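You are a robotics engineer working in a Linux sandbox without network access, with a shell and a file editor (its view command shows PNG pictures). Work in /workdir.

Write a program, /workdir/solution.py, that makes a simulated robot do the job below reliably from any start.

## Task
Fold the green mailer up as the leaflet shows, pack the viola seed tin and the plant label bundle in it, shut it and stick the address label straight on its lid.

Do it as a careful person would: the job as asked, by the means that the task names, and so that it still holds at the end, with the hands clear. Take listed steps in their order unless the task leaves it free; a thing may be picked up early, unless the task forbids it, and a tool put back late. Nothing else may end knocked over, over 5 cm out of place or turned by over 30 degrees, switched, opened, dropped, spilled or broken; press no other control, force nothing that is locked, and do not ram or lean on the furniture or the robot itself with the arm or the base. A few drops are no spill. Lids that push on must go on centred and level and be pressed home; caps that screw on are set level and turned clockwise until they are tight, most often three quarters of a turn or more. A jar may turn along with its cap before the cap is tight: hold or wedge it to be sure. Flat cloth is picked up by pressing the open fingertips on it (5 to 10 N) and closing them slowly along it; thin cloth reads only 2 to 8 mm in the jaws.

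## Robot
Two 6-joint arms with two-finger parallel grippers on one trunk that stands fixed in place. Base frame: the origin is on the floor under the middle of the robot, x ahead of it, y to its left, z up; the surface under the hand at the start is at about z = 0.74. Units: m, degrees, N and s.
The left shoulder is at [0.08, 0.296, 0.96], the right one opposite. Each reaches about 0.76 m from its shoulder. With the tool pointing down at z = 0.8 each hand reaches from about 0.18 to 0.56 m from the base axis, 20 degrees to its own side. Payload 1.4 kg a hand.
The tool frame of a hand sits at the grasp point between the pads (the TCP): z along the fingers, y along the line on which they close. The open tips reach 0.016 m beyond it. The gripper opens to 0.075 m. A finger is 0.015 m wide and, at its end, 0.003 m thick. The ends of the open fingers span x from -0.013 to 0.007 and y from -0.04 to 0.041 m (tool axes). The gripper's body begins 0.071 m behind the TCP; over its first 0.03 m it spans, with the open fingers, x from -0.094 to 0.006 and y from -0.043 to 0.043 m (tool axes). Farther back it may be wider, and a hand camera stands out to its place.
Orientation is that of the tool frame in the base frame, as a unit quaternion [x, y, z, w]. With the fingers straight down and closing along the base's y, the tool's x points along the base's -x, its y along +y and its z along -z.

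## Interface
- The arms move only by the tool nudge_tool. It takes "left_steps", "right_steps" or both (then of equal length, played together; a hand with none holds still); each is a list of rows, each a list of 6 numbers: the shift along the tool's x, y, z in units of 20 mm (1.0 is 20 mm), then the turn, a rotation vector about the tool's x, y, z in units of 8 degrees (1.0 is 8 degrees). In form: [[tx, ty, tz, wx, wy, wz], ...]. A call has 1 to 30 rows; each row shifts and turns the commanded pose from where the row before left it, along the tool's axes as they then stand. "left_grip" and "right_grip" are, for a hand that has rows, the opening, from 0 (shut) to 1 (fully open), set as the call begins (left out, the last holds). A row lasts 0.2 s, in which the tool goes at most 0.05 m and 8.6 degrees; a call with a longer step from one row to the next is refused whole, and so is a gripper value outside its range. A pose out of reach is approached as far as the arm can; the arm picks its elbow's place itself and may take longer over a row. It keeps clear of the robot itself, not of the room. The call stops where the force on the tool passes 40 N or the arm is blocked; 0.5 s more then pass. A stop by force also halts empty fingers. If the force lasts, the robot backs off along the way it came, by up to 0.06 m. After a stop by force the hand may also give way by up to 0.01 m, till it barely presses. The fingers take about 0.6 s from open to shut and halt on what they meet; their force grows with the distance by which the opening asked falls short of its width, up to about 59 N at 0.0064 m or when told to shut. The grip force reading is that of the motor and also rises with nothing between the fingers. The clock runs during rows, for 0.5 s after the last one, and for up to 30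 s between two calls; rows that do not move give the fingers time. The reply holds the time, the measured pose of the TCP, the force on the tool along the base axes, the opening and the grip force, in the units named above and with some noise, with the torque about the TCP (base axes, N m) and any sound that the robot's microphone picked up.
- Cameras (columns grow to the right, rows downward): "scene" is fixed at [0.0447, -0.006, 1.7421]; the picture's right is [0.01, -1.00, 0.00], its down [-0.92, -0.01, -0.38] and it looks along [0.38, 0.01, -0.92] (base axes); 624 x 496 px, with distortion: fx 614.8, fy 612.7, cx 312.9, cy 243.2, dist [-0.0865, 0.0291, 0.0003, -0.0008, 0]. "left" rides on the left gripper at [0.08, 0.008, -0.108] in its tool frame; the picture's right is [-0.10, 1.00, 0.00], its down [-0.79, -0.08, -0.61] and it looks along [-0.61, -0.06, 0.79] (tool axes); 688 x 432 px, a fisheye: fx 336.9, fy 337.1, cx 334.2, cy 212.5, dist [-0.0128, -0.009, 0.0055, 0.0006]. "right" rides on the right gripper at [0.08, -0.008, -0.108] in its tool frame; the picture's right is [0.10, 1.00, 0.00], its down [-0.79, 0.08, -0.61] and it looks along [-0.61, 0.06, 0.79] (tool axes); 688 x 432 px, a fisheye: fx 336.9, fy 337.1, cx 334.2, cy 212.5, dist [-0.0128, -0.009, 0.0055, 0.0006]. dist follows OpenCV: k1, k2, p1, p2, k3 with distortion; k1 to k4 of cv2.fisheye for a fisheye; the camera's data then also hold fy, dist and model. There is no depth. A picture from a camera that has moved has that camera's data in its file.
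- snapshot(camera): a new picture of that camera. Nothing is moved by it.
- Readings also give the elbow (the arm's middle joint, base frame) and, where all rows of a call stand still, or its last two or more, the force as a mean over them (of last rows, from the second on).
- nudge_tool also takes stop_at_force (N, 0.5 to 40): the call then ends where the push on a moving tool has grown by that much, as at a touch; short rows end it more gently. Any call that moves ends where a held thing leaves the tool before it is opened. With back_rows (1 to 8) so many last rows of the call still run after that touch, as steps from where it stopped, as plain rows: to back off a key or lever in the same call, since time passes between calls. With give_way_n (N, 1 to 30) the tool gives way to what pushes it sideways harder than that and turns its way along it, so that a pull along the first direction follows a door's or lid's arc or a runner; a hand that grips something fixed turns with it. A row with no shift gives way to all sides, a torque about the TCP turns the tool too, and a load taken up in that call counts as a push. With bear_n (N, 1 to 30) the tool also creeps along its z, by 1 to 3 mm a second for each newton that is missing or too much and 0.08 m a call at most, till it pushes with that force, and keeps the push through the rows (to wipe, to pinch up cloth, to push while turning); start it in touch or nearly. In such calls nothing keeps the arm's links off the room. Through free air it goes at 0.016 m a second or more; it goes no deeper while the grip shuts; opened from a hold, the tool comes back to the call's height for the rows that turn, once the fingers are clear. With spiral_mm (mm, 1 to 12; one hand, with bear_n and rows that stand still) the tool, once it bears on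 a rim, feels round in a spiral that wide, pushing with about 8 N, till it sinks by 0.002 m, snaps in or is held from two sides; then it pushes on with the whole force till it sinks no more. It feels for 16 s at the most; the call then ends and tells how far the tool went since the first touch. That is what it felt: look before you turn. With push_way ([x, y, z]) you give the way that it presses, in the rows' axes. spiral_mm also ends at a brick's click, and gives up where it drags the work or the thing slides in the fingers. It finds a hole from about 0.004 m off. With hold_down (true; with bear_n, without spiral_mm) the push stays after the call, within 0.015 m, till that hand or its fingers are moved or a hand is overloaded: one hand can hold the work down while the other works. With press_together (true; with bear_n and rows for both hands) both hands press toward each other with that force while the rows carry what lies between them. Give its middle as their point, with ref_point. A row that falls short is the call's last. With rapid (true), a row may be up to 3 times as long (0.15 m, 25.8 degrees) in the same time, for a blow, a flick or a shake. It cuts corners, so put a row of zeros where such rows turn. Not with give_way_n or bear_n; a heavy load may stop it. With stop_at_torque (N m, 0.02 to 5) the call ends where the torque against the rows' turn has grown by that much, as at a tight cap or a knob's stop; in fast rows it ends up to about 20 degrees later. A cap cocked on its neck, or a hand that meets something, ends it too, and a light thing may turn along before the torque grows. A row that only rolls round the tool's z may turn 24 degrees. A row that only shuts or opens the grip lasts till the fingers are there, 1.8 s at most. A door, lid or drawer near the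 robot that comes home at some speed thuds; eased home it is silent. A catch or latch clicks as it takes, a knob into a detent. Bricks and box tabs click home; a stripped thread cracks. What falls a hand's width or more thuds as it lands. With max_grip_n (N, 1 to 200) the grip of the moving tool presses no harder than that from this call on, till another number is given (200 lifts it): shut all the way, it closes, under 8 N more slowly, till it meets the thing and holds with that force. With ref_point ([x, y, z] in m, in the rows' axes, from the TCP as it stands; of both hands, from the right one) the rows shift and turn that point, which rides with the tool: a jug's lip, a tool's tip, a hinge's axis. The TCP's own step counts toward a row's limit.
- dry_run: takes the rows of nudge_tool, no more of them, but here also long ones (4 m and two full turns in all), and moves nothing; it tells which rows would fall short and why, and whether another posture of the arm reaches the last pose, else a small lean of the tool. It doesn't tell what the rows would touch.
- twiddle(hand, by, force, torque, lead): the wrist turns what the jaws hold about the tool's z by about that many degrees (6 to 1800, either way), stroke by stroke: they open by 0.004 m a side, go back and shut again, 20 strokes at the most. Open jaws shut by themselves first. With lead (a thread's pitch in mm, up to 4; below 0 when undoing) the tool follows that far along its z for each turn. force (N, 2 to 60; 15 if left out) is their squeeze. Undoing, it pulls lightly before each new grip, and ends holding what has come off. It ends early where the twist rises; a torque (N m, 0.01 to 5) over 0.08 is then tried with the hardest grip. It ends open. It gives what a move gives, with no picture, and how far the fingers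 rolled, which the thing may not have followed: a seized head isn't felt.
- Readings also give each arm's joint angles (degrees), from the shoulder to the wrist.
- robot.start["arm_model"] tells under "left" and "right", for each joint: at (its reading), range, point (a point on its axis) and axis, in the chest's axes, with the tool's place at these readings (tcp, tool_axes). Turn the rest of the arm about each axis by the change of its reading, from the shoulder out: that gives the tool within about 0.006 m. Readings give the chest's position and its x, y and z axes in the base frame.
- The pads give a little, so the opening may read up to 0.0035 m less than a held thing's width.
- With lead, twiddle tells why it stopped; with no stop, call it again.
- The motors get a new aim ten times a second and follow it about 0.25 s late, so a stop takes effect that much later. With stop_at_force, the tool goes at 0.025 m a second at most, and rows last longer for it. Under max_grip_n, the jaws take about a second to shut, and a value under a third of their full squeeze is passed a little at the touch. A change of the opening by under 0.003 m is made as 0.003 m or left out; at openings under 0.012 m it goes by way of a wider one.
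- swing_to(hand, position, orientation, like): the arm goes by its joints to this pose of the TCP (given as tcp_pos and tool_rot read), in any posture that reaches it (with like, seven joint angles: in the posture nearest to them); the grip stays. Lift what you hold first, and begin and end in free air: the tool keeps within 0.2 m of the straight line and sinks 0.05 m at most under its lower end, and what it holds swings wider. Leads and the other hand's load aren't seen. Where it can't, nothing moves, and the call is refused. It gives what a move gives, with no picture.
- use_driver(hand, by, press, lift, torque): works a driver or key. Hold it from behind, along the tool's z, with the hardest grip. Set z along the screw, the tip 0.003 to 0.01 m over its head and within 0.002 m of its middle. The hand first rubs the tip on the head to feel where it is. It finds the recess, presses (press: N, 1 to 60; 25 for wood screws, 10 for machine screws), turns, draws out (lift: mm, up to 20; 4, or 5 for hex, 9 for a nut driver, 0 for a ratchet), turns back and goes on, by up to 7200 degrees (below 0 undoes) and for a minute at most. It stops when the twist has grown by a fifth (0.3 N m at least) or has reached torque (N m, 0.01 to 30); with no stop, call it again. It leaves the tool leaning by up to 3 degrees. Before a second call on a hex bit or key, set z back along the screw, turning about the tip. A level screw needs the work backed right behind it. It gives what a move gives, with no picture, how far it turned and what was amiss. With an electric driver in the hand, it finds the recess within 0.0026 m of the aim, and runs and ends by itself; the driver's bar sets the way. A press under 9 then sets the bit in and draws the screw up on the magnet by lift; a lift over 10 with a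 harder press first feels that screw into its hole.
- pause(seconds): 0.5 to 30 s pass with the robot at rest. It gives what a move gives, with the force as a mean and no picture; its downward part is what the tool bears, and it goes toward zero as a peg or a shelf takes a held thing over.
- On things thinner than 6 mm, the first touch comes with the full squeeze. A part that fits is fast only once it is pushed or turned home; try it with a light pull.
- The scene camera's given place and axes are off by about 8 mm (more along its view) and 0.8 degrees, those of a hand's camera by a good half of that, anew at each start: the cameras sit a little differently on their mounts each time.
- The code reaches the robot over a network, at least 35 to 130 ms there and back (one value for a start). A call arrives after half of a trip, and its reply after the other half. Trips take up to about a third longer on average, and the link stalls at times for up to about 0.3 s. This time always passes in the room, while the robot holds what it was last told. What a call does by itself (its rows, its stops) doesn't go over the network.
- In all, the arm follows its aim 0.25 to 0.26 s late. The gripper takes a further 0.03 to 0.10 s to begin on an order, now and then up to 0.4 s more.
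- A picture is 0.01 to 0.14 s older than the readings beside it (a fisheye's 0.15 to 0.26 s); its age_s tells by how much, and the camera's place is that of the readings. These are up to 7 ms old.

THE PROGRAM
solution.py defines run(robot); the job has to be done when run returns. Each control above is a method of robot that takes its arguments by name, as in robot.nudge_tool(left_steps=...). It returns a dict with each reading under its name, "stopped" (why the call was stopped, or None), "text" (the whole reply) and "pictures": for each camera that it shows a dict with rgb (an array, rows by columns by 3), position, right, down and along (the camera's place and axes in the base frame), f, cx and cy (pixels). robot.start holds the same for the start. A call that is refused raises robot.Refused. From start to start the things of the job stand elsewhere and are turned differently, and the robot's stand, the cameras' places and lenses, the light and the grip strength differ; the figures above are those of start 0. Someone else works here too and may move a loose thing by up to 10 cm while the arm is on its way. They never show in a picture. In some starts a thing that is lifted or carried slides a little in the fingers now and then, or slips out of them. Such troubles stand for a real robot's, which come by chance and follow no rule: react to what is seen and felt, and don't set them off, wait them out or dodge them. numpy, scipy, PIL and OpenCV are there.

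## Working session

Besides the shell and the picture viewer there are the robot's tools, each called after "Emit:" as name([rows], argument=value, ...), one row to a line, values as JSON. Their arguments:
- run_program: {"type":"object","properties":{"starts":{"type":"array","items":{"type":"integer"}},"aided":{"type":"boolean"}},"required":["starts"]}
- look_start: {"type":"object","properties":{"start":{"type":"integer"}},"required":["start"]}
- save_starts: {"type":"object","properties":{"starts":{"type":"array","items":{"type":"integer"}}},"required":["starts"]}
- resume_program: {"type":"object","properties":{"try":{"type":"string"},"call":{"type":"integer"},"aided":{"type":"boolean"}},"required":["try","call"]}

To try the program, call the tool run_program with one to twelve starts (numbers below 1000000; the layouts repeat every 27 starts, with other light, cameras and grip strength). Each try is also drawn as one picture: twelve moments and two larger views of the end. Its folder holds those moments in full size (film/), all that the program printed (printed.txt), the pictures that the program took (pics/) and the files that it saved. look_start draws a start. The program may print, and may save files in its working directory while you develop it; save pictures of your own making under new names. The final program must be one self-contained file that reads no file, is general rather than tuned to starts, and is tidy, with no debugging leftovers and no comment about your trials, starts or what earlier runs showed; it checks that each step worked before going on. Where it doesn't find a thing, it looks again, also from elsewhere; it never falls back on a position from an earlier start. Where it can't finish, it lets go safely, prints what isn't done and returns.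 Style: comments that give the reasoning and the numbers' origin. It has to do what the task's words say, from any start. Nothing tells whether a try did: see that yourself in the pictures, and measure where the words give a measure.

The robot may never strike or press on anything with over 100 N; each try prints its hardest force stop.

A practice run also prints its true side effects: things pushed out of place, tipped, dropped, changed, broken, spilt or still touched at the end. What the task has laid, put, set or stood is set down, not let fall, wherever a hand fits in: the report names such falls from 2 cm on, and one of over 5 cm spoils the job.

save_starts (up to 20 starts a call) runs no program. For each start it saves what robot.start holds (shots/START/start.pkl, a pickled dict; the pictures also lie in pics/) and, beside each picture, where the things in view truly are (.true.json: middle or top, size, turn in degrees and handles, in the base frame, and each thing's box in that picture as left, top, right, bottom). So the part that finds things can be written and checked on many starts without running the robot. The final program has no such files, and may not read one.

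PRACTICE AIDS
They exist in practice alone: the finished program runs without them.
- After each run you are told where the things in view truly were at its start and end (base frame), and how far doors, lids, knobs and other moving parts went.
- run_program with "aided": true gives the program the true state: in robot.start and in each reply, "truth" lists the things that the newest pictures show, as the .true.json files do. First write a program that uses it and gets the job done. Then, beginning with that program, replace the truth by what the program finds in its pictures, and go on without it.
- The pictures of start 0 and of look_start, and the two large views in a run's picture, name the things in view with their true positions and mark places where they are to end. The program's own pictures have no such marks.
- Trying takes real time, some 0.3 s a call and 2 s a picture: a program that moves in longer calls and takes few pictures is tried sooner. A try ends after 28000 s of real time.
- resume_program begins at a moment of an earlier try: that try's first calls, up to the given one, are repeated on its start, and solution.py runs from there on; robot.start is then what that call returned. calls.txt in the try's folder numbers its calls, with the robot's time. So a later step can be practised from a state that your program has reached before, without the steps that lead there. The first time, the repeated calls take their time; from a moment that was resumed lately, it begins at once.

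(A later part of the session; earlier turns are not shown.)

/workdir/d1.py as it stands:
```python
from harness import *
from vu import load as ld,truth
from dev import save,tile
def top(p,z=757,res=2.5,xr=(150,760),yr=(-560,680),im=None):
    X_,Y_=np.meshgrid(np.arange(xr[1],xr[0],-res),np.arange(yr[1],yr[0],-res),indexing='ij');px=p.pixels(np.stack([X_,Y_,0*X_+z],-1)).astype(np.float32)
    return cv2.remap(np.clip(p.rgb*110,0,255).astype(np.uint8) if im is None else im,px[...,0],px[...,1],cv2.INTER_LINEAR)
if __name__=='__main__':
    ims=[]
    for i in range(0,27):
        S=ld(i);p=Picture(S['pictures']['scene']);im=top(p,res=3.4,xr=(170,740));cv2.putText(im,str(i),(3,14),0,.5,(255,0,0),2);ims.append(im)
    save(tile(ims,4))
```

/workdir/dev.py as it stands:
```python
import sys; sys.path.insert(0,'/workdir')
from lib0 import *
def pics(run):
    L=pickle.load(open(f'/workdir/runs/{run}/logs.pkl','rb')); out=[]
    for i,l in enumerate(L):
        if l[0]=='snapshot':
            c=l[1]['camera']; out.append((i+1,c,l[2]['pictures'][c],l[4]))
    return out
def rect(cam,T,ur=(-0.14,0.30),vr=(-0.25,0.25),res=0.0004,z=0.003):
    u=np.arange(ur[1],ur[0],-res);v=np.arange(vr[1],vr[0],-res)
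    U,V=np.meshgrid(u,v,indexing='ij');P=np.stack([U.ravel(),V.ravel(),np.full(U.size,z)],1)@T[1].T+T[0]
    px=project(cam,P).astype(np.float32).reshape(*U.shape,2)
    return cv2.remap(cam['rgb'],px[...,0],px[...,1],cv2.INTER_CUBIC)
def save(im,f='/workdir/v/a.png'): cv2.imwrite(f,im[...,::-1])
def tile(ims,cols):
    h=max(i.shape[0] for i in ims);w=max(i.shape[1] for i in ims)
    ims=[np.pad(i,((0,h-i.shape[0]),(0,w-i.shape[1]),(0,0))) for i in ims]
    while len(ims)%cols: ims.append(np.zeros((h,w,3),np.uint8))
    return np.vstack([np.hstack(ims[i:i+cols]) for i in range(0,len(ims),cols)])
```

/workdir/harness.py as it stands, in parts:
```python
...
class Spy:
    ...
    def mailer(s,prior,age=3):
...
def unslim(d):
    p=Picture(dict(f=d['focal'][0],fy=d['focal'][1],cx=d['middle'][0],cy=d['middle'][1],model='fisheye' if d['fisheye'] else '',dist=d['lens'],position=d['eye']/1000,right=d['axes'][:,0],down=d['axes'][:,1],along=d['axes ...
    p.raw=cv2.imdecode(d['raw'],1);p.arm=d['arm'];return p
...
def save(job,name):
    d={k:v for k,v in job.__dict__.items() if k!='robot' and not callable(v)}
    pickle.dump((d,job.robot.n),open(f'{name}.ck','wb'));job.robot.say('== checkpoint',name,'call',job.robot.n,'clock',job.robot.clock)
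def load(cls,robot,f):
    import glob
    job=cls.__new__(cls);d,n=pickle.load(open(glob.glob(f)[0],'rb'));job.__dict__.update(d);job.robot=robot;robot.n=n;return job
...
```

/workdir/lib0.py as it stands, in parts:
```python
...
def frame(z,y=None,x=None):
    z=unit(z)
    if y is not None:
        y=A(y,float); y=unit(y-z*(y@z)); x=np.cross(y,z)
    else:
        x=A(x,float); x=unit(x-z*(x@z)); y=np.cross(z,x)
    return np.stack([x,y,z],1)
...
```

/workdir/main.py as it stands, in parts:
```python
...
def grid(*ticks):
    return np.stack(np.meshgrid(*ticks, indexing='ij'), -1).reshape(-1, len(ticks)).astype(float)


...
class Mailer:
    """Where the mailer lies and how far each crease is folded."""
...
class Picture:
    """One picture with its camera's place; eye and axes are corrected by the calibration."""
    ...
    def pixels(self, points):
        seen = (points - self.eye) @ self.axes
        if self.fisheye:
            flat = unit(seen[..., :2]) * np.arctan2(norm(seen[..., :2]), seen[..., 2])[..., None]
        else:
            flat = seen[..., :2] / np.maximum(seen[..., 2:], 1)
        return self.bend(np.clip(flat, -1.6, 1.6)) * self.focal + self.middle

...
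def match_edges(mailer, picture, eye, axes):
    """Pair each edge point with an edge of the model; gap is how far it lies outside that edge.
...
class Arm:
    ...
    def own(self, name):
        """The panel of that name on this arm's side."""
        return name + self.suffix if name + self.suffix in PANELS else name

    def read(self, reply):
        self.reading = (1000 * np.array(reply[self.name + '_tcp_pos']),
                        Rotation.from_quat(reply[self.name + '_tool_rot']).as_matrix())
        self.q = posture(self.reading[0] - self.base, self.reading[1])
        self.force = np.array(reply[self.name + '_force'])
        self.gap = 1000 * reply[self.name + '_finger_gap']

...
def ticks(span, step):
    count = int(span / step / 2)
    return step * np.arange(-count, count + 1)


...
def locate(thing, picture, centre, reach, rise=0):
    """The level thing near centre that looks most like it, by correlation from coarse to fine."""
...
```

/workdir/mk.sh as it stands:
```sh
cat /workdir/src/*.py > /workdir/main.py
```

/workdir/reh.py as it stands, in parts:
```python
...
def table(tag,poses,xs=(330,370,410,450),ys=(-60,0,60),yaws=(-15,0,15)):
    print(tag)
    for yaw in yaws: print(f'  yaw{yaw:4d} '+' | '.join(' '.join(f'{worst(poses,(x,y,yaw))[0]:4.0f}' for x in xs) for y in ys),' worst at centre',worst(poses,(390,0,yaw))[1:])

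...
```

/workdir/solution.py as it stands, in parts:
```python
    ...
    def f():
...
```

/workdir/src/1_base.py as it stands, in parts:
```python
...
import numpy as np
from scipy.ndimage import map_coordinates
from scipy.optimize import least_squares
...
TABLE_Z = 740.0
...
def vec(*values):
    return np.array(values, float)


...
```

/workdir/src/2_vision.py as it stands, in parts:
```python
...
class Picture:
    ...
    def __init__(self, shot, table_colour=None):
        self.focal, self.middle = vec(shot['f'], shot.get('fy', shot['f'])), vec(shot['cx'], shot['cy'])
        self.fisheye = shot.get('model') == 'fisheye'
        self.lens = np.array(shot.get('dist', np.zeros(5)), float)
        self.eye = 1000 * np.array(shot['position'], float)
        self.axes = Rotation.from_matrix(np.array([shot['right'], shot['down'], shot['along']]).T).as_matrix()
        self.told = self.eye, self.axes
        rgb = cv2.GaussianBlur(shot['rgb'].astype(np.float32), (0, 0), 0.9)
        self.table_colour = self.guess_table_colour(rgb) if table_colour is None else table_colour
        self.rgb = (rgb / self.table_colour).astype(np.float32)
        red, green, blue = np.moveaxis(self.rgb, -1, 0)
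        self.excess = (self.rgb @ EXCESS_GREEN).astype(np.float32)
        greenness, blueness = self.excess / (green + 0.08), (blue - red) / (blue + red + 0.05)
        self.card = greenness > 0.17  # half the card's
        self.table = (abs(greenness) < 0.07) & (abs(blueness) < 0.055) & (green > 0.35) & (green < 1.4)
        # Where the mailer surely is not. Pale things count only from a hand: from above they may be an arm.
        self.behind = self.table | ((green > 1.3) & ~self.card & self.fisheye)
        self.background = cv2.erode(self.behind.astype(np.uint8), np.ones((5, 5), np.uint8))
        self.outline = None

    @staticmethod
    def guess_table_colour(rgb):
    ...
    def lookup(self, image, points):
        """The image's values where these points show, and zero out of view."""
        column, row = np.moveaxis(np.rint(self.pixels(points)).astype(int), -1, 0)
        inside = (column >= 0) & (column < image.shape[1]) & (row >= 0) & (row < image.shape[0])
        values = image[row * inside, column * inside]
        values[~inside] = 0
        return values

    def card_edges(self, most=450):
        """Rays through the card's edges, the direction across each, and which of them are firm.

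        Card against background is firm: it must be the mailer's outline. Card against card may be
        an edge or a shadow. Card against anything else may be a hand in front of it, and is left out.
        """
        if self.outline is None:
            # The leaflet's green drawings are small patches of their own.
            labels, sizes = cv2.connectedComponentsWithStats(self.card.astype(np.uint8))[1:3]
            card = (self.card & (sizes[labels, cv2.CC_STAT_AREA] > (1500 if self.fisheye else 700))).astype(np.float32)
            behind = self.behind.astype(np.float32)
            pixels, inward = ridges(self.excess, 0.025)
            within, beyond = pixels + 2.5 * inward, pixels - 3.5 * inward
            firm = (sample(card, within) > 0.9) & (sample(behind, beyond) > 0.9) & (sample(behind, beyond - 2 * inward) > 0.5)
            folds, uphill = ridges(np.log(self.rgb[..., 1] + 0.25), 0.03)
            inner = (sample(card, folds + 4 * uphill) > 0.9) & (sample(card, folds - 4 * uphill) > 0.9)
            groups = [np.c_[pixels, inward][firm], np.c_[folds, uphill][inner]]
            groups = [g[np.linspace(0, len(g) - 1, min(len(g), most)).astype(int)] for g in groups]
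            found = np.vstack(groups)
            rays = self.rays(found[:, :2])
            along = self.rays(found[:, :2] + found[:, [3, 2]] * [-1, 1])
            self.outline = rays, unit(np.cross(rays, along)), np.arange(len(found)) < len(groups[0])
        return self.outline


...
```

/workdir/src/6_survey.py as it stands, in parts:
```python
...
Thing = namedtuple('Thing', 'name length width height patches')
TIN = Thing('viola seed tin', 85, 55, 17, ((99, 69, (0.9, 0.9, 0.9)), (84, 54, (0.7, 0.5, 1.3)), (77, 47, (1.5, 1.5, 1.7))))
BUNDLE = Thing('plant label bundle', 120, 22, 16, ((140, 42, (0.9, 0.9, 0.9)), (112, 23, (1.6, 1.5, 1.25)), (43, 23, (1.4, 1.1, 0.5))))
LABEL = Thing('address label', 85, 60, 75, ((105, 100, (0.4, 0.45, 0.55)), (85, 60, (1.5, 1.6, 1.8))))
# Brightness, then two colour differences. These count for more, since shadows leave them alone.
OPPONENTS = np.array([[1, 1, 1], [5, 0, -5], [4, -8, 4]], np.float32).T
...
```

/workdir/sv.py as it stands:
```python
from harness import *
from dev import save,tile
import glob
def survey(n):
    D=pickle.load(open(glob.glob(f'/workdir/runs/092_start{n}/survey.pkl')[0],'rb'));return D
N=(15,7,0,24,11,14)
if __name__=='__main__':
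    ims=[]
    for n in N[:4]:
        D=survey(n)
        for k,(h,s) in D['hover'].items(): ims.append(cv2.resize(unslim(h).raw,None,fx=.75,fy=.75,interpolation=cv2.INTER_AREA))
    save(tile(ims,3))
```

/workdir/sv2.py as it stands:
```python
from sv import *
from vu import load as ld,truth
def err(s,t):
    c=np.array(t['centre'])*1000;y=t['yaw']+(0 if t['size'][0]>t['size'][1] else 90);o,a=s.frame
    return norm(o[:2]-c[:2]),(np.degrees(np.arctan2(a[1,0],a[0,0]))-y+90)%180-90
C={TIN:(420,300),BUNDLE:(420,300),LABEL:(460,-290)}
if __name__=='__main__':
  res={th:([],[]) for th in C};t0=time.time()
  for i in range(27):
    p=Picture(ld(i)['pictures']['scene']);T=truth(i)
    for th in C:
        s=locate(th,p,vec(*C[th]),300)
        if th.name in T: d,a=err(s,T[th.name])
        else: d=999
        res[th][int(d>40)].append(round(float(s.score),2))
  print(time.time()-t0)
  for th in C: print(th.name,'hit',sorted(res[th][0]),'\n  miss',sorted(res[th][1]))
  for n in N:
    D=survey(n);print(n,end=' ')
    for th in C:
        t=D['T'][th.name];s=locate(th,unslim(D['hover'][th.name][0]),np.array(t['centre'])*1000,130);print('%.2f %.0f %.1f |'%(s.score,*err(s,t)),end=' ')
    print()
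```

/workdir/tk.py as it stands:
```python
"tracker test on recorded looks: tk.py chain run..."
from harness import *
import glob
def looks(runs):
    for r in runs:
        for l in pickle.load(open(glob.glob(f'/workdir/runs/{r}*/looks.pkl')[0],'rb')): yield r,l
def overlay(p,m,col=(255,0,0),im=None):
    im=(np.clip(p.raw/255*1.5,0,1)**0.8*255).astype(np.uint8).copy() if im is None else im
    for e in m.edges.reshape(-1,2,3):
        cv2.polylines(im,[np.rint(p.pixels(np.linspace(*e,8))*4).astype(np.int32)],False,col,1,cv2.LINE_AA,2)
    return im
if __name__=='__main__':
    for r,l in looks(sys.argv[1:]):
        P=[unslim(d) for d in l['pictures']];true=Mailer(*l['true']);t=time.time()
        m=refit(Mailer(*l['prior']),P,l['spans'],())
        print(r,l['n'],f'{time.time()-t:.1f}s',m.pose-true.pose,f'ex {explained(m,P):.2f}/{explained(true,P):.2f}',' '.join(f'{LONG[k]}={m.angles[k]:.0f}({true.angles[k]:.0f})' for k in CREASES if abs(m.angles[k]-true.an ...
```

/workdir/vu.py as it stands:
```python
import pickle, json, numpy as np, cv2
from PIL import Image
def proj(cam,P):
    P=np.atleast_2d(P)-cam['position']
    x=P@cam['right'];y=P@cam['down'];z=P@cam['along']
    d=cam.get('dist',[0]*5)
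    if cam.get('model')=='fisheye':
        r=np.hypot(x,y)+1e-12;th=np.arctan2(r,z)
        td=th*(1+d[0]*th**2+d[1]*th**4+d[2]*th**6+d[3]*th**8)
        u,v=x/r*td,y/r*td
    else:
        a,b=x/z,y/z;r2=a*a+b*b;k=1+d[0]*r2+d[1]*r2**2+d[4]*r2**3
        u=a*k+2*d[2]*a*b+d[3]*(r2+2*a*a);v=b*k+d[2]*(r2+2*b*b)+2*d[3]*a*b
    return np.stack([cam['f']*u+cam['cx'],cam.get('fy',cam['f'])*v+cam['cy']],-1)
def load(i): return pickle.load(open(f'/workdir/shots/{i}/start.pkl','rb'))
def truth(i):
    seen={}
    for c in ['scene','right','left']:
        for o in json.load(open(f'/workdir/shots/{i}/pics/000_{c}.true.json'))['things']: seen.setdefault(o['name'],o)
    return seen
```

```bash
cd /workdir; cat > sv3.py <<'E'
from sv2 import *
np.set_printoptions(precision=2)
def view(th,p,s,step=1):
    al,ac=(ticks(x,step) for x in th.patches[0][:2]);f=grid(al,ac,[th.height]).reshape(len(al),len(ac),3)
    v=cv2.remap(p.rgb,p.pixels(s.frame[0]+f@s.frame[1].T).astype(np.float32),None,cv2.INTER_LINEAR);return v/np.median(v[...,1])
A=[];B=[]
for i in range(27):
    p=Picture(ld(i)['pictures']['scene']);T=truth(i)
    if TIN.name in T:
        s=locate(TIN,p,np.array(T[TIN.name]['centre'])*1000,20)
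        if s.score>0.55: A.append(view(TIN,p,s))
for n in N:
    D=survey(n);p=unslim(D['hover'][TIN.name][0]);B.append(view(TIN,p,locate(TIN,p,np.array(D['T'][TIN.name]['centre'])*1000,30)))
for V in(A,B):
    m=np.mean(V,0);m=(m+m[::-1,::-1])/2;m/=m[0,:,1].mean()/0.9
    print(len(V));print(m[25:75].mean(0)[0:36:2].T)
    print(m[:,25:44].mean(1)[0:50:3].T)
E
python sv3.py
```

```text
7
[[0.79 0.77 0.76 0.77 0.89 1.21 1.63 1.91 2.   2.   1.97 1.86 1.7  1.61 1.63 1.68 1.74 1.76]
 [0.79 0.75 0.72 0.71 0.83 1.17 1.65 1.97 2.08 2.09 2.05 1.91 1.73 1.62 1.63 1.68 1.73 1.76]
 [0.82 0.83 0.89 0.99 1.17 1.53 1.96 2.19 2.23 2.21 2.17 2.05 1.88 1.79 1.82 1.9  1.98 2.01]]
[[0.82 0.79 0.79 1.02 1.59 1.81 1.65 1.53 1.53 1.55 1.54 1.58 1.69 1.81 1.83 1.77 1.74]
 [0.82 0.77 0.73 0.96 1.58 1.82 1.63 1.48 1.47 1.49 1.49 1.54 1.69 1.85 1.89 1.82 1.78]
 [0.85 0.89 1.01 1.34 1.96 2.15 1.92 1.7  1.6  1.62 1.69 1.82 1.98 2.09 2.08 2.   1.96]]
6
[[0.79 0.71 0.64 0.62 0.65 0.75 1.64 1.76 1.76 1.76 1.76 1.73 1.42 1.35 1.46 1.46 1.53 1.58]
 [0.78 0.7  0.64 0.59 0.51 0.63 1.69 1.85 1.84 1.85 1.85 1.8  1.44 1.35 1.47 1.45 1.51 1.56]
 [0.79 0.71 0.65 0.72 1.1  1.2  1.87 1.91 1.91 1.91 1.91 1.88 1.55 1.47 1.61 1.65 1.75 1.77]]
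[[0.82 0.71 0.74 0.68 1.53 1.69 1.39 1.31 1.34 1.34 1.33 1.36 1.42 1.62 1.64 1.53 1.51]
 [0.82 0.71 0.7  0.54 1.56 1.74 1.36 1.24 1.28 1.28 1.27 1.31 1.41 1.67 1.7  1.57 1.55]
 [0.83 0.72 0.87 1.17 1.8  1.9  1.71 1.5  1.35 1.31 1.39 1.63 1.74 1.83 1.82 1.72 1.71]]
```

```bash
cd /workdir; python - <<'E'
s=open('/workdir/src/6_survey.py').read()
a=s.index("TIN = Thing");b=s.index("# Brightness")
s=s[:a]+"""TIN = Thing('viola seed tin', 85, 55, 17, ((105, 75, (0.75, 0.75, 0.78)), (86, 56, (0.65, 0.55, 1.15)),
                                           (77, 47, (1.8, 1.85, 1.95)), (66, 24, (1.45, 1.45, 1.65))))
BUNDLE = Thing('plant label bundle', 120, 22, 16, ((140, 46, (0.85, 0.85, 0.85)), (112, 23, (1.6, 1.5, 1.28)),
                                                   (43, 23, (1.3, 1.05, 0.6))))
LABEL = Thing('address label', 85, 60, 75, ((105, 100, (0.4, 0.45, 0.55)), (85, 60, (1.5, 1.6, 1.8))))
"""+s[b:]
open('/workdir/src/6_survey.py','w').write(s)
E
sh mk.sh; python sv2.py
```

```text
32.27558255195618
viola seed tin hit [0.53, 0.54, 0.58, 0.61, 0.71, 0.72, 0.72, 0.73, 0.73, 0.74, 0.75] 
  miss [0.4, 0.44, 0.44, 0.45, 0.47, 0.47, 0.47, 0.48, 0.48, 0.49, 0.5, 0.51, 0.53, 0.55, 0.56, 0.6]
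plant label bundle hit [0.43, 0.48, 0.49, 0.54, 0.54, 0.57, 0.74, 0.81, 0.82, 0.83, 0.84, 0.84, 0.85, 0.87, 0.89] 
  miss [0.38, 0.39, 0.4, 0.42, 0.44, 0.45, 0.48, 0.52, 0.53, 0.54, 0.55, 0.55]
address label hit [0.65, 0.68, 0.85, 0.88, 0.88, 0.89, 0.89, 0.89, 0.89, 0.89, 0.89, 0.9, 0.9, 0.9, 0.9, 0.9, 0.9, 0.9, 0.9, 0.91, 0.91, 0.91, 0.92] 
  miss [0.66, 0.69, 0.69, 0.75]
15 0.75 3 0.4 | 0.88 11 -0.6 | 0.89 3 0.9 | 
7 0.74 7 -1.9 | 0.89 12 -1.6 | 0.88 13 -0.7 | 
0 0.75 3 -1.0 | 0.89 6 -0.4 | 0.86 1 -0.1 | 
24 0.78 2 0.6 | 0.86 9 -0.0 | 0.86 11 0.6 | 
11 0.76 7 0.9 | 0.88 17 0.3 | 0.91 12 0.9 | 
14 0.74 2 0.0 | 0.86 6 -0.4 | 0.88 2 0.0 | 
```

```bash
cd /workdir; cat tv.py; cat > sv4.py <<'E'
from sv import *
ims=[]
for n in (11,14):
    l=pickle.load(open(f'runs/092_start{n}/looks.pkl','rb'))[0];m=Mailer(*l['true'])
    for d in l['pictures']:
        p=unslim(d);im=p.raw.copy();mt=match_edges(m,p,p.eye,p.axes);px=p.pixels(p.eye+mt.ray*300)
        for q,g,f,dd in zip(px,mt.gap,mt.firm,mt.depth):
            if f: cv2.circle(im,tuple(q.astype(int)),1,(0,255,0) if abs(g)<3+dd/250 else (255,0,0),-1)
        ims.append(cv2.resize(im,None,fx=.75,fy=.75,interpolation=cv2.INTER_AREA))
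save(tile(ims,3))
E
python sv4.py
```

```text
"tv.py run:n ... overlay of tracker (red) on recorded looks"
from tk import *
from dev import save,tile
ims=[]
for a in sys.argv[1:]:
    r,n=a.split(':');l=[l for _,l in looks([r]) if l['n']==int(n)][0]
    P=[unslim(d) for d in l['pictures']];m=Mailer(*l['got']) if 'got' in l else refit(Mailer(*l['prior']),P,l['spans'],())
    for p in P[-3:]:
        im=overlay(p,m);c=np.clip(p.pixels(m.dots()).mean(0),(210,160),(im.shape[1]-210,im.shape[0]-160)).astype(int);ims.append(im[c[1]-160:c[1]+160,c[0]-210:c[0]+210])
save(tile(ims,3))
```

View /workdir/v/a.png

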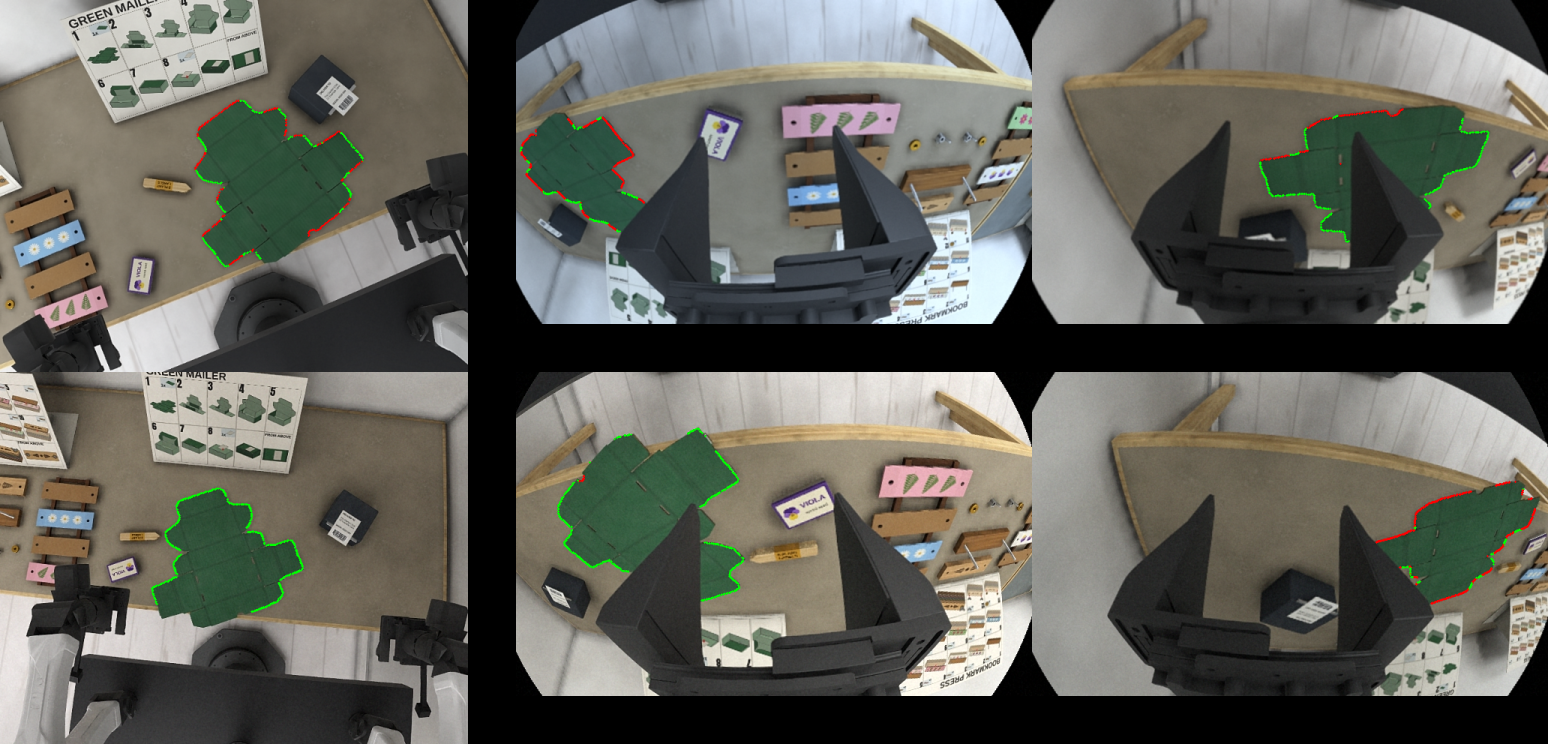

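```bash
cd /workdir; python - <<'E'
s=open('/workdir/src/2_vision.py').read()
s=s.replace("""        self.outline = None

""","""        # The leaflet's green drawings are small patches of their own.
        labels, sizes = cv2.connectedComponentsWithStats(self.card.astype(np.uint8))[1:3]
        self.mailer = self.card & (sizes[labels, cv2.CC_STAT_AREA] > (1500 if self.fisheye else 700))
        self.outline = None

""",1)
s=s.replace("""            # The leaflet's green drawings are small patches of their own.
            labels, sizes = cv2.connectedComponentsWithStats(self.card.astype(np.uint8))[1:3]
            card = (self.card & (sizes[labels, cv2.CC_STAT_AREA] > (1500 if self.fisheye else 700))).astype(np.float32)
            behind = self.behind.astype(np.float32)
""","""            card, behind = self.mailer.astype(np.float32), self.behind.astype(np.float32)
""")
open('/workdir/src/2_vision.py','w').write(s)
s=open('/workdir/src/1_base.py').read()
s=s.replace("from scipy.ndimage import map_coordinates","from scipy.ndimage import binary_opening, distance_transform_edt, map_coordinates")
open('/workdir/src/1_base.py','w').write(s)
E
cat >> src/6_survey.py <<'E'


def signed_distance(inside, step):
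    return step * (distance_transform_edt(~inside) - distance_transform_edt(inside) - 0.5 + inside)


class Room:
    """What stands on the table. There is no depth, but a place is empty if the table shows behind it."""

    STEP = 8
    CORNER = vec(110, -620, TABLE_Z + 8)
    SHAPE = 88, 156, 30

    def __init__(self, pictures, blank):
        self.points = (self.CORNER + self.STEP * grid(*map(np.arange, self.SHAPE))).reshape(*self.SHAPE, 3)
        level = self.points[:, :, 0] * [1, 1, 0] + TABLE_Z * Z
        bare = sum(picture.lookup(picture.table, level).astype(int) for picture in pictures) >= 2
        # The top is convex, which fills in what is covered.
        cells = cv2.convexHull(cv2.findNonZero(binary_opening(bare, iterations=3).astype(np.uint8)))
        top = cv2.fillConvexPoly(np.zeros(bare.shape, np.uint8), cells, 1) > 0
        self.overhang = signed_distance(top, self.STEP)
        self.seen_through = np.where(self.overhang < -self.STEP, 0, 2)[..., None] + np.zeros(self.SHAPE, int)
        self.carve(pictures, True)

    def carve(self, pictures, flat=False):
        for picture in pictures:
            unknown = self.seen_through < 2
            through = cv2.erode((picture.table | (picture.mailer & flat)).astype(np.uint8), np.ones((3, 3), np.uint8))
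            self.seen_through[unknown] += picture.lookup(through, self.points[unknown])
E
sh mk.sh; cat > sv5.py <<'E'
from sv import *
from d1 import top
ims=[]
for n in N:
    D=survey(n);P=[unslim(d) for d in D['survey']];t=time.time();r=Room(P,None);print(time.time()-t)
    occ=r.seen_through<2;H=(occ*np.arange(1,31)).max(2)*8
    im=cv2.applyColorMap(np.clip(np.sqrt(H/240)*255,0,255).astype(np.uint8),cv2.COLORMAP_JET)[...,::-1].copy();im[r.overhang>0]=255
    im=cv2.resize(im[::-1,::-1],None,fx=3,fy=3,interpolation=cv2.INTER_NEAREST)
    ims+=[im,top(P[1],742,8/3,(110,814),(-620,628))]
save(tile(ims,2))
E
python sv5.py
```

```text
0.8560082912445068
0.869006872177124
1.003739595413208
0.6880428791046143
0.6343045234680176
0.5891678333282471
```

View /workdir/v/a.png

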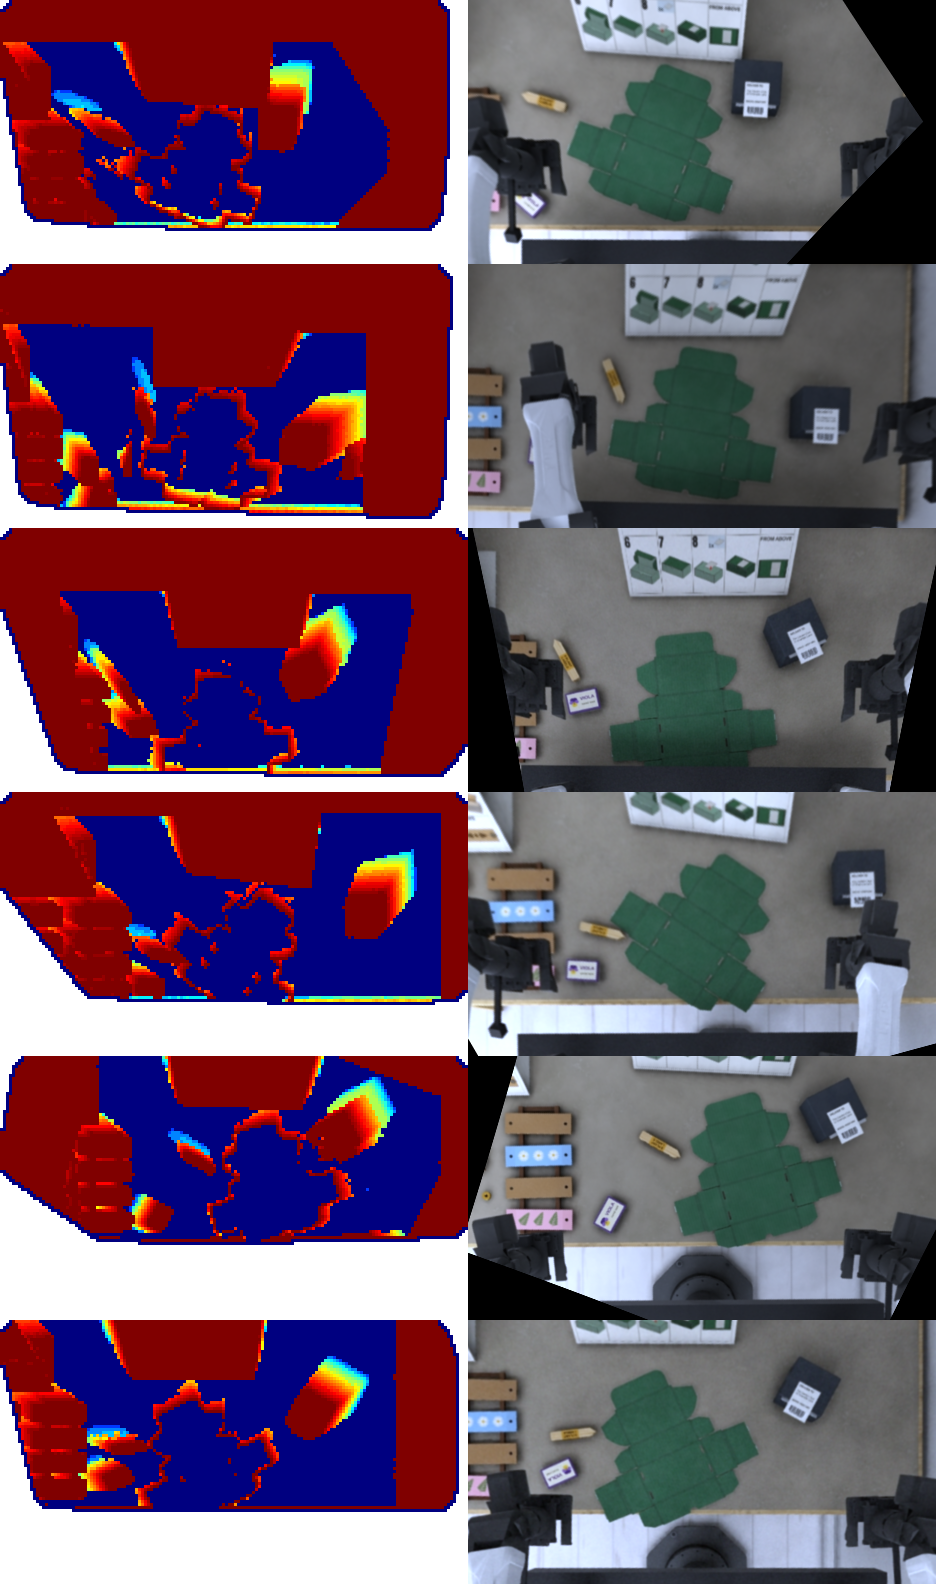

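```bash
cd /workdir; python - <<'E'
s=open('/workdir/src/6_survey.py').read()
a=s.index("def signed_distance")
s=s[:a]+'''class Room:
    """A map of the table: its edge, and what stands on it in three classes of height."""

    STEP = 5
    CELLS = np.stack(np.meshgrid(np.arange(110, 800, STEP), np.arange(-620, 620, STEP), TABLE_Z, indexing='ij'), -1)[:, :, 0]

    def __init__(self, pictures):
        """The pictures show the flat blank, which counts as bare table."""
        self.times_bare = sum(p.lookup(p.table | p.mailer, self.CELLS).astype(int) for p in pictures)
        bare = binary_opening(sum(p.lookup(p.table, self.CELLS).astype(int) for p in pictures) >= 2, iterations=4)
        hull = cv2.convexHull(cv2.findNonZero(bare.astype(np.uint8)))
        self.top = cv2.fillConvexPoly(np.zeros(bare.shape, np.uint8), hull, 1) > 0
        self.outside = self.distances(self.top)
        self.places, self.obstacles = {}, {}

    def distances(self, inside):
        """From that region to each cell; negative within."""
        if not inside.any():
            return np.full(inside.shape, 1000.0)
        return self.STEP * (distance_transform_edt(~inside) - distance_transform_edt(inside) - 0.5 + inside)

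    def under(self, thing, length, width, shift=0):
        if thing not in self.places:
            return np.zeros_like(self.top)
        origin, axes = self.places[thing]
        return (abs((self.CELLS - origin) @ axes - shift * X)[..., :2] < (length / 2, width / 2)).all(-1)

    def update(self, pictures):
        self.times_bare += sum(p.lookup(p.table, self.CELLS).astype(int) for p in pictures)
        covered = binary_opening(self.times_bare < 2, iterations=2, border_value=1) & (self.outside < -15)
        feeder = self.under(LABEL, 130, 122, 37)  # it stands behind and under the label
        low = covered | self.under(TIN, TIN.length, TIN.width) | self.under(BUNDLE, BUNDLE.length, BUNDLE.width)
        # The table shows again behind what lies flat, but not behind a standing leaflet.
        hidden = (covered | (self.outside >= -15)) & (self.distances(feeder) > 25)
        tall = np.logical_and.accumulate(hidden[::-1])[::-1] & covered
        self.obstacles = {25: self.distances(low), LABEL.height: self.distances(feeder), 400: self.distances(tall)}

    def lookup(self, field, points):
        cells = np.rint((points[..., :2] - self.CELLS[0, 0, :2]) / self.STEP).astype(int)
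        return field[np.clip(cells[..., 0], 0, len(field) - 1), np.clip(cells[..., 1], 0, field.shape[1] - 1)]

    def clearance(self, points):
        nearest = np.inf
        for height, field in self.obstacles.items():
            beside, above = self.lookup(field, points), points[..., 2] - TABLE_Z - height
            nearest = np.minimum(nearest, np.maximum(beside, above))
        return nearest
'''
open('/workdir/src/6_survey.py','w').write(s)
E
sh mk.sh; cat > sv5.py <<'E'
from sv import *
from d1 import top
from sv2 import C
ims=[]
for n in N:
    D=survey(n);P=[unslim(d) for d in D['survey']];t=time.time();r=Room(P)
    for th in C:
        S=[locate(th,p,vec(*C[th]),300) for p in P if not p.fisheye];print(th.name[:5],np.round([s.score*100 for s in S]).astype(int),end=' ');r.places[th]=max(S,key=lambda s:s.score).frame
    r.update(P[:1]);print(time.time()-t)
    im=np.zeros((*r.top.shape,3),np.uint8)+60;im[~r.top]=255
    for h,c in zip(r.obstacles,((0,200,0),(0,0,255),(255,0,0))): im[r.obstacles[h]<0]=c
    im=cv2.resize(im[::-1,::-1],None,fx=1.6,fy=1.6,interpolation=cv2.INTER_NEAREST)
    ims+=[im,top(P[1],742,5/1.6,(110,800),(-620,620))]
save(tile(ims,4))
E
python sv5.py
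```

```text
viola [72 51 55 50 52 53 53 51 51 51] plant [39 85 37 85 85 85 85 85 85 85] addre [91 91 92 92 91 92 91 91 91 92] 12.489234447479248
viola [56 48 73 73 52 48 48 48 48 48] plant [44 88 64 60 75 88 88 88 88 88] addre [67 91 91 91 91 91 64 65 63 91] 12.00650930404663
viola [74 76 64 53 54 77 76 76 76 76] plant [36 88 87 44 88 88 87 88 88 88] addre [71 90 90 90 90 90 85 90 90 90] 11.911415100097656
viola [74 74 49 43 74 74 74 73 74 74] plant [48 85 54 54 78 85 85 85 85 85] addre [90 85 86 86 86 86 91 91 91 85] 11.684836149215698
viola [52 76 75 75 48 76 75 76 75 76] plant [89 89 89 88 52 89 89 89 89 89] addre [88 88 89 89 89 88 88 64 87 89] 12.37885332107544
viola [48 73 73 45 73 73 73 73 73 73] plant [53 87 87 80 87 87 87 87 87 87] addre [90 91 90 91 91 91 74 63 90 91] 11.866129159927368
```

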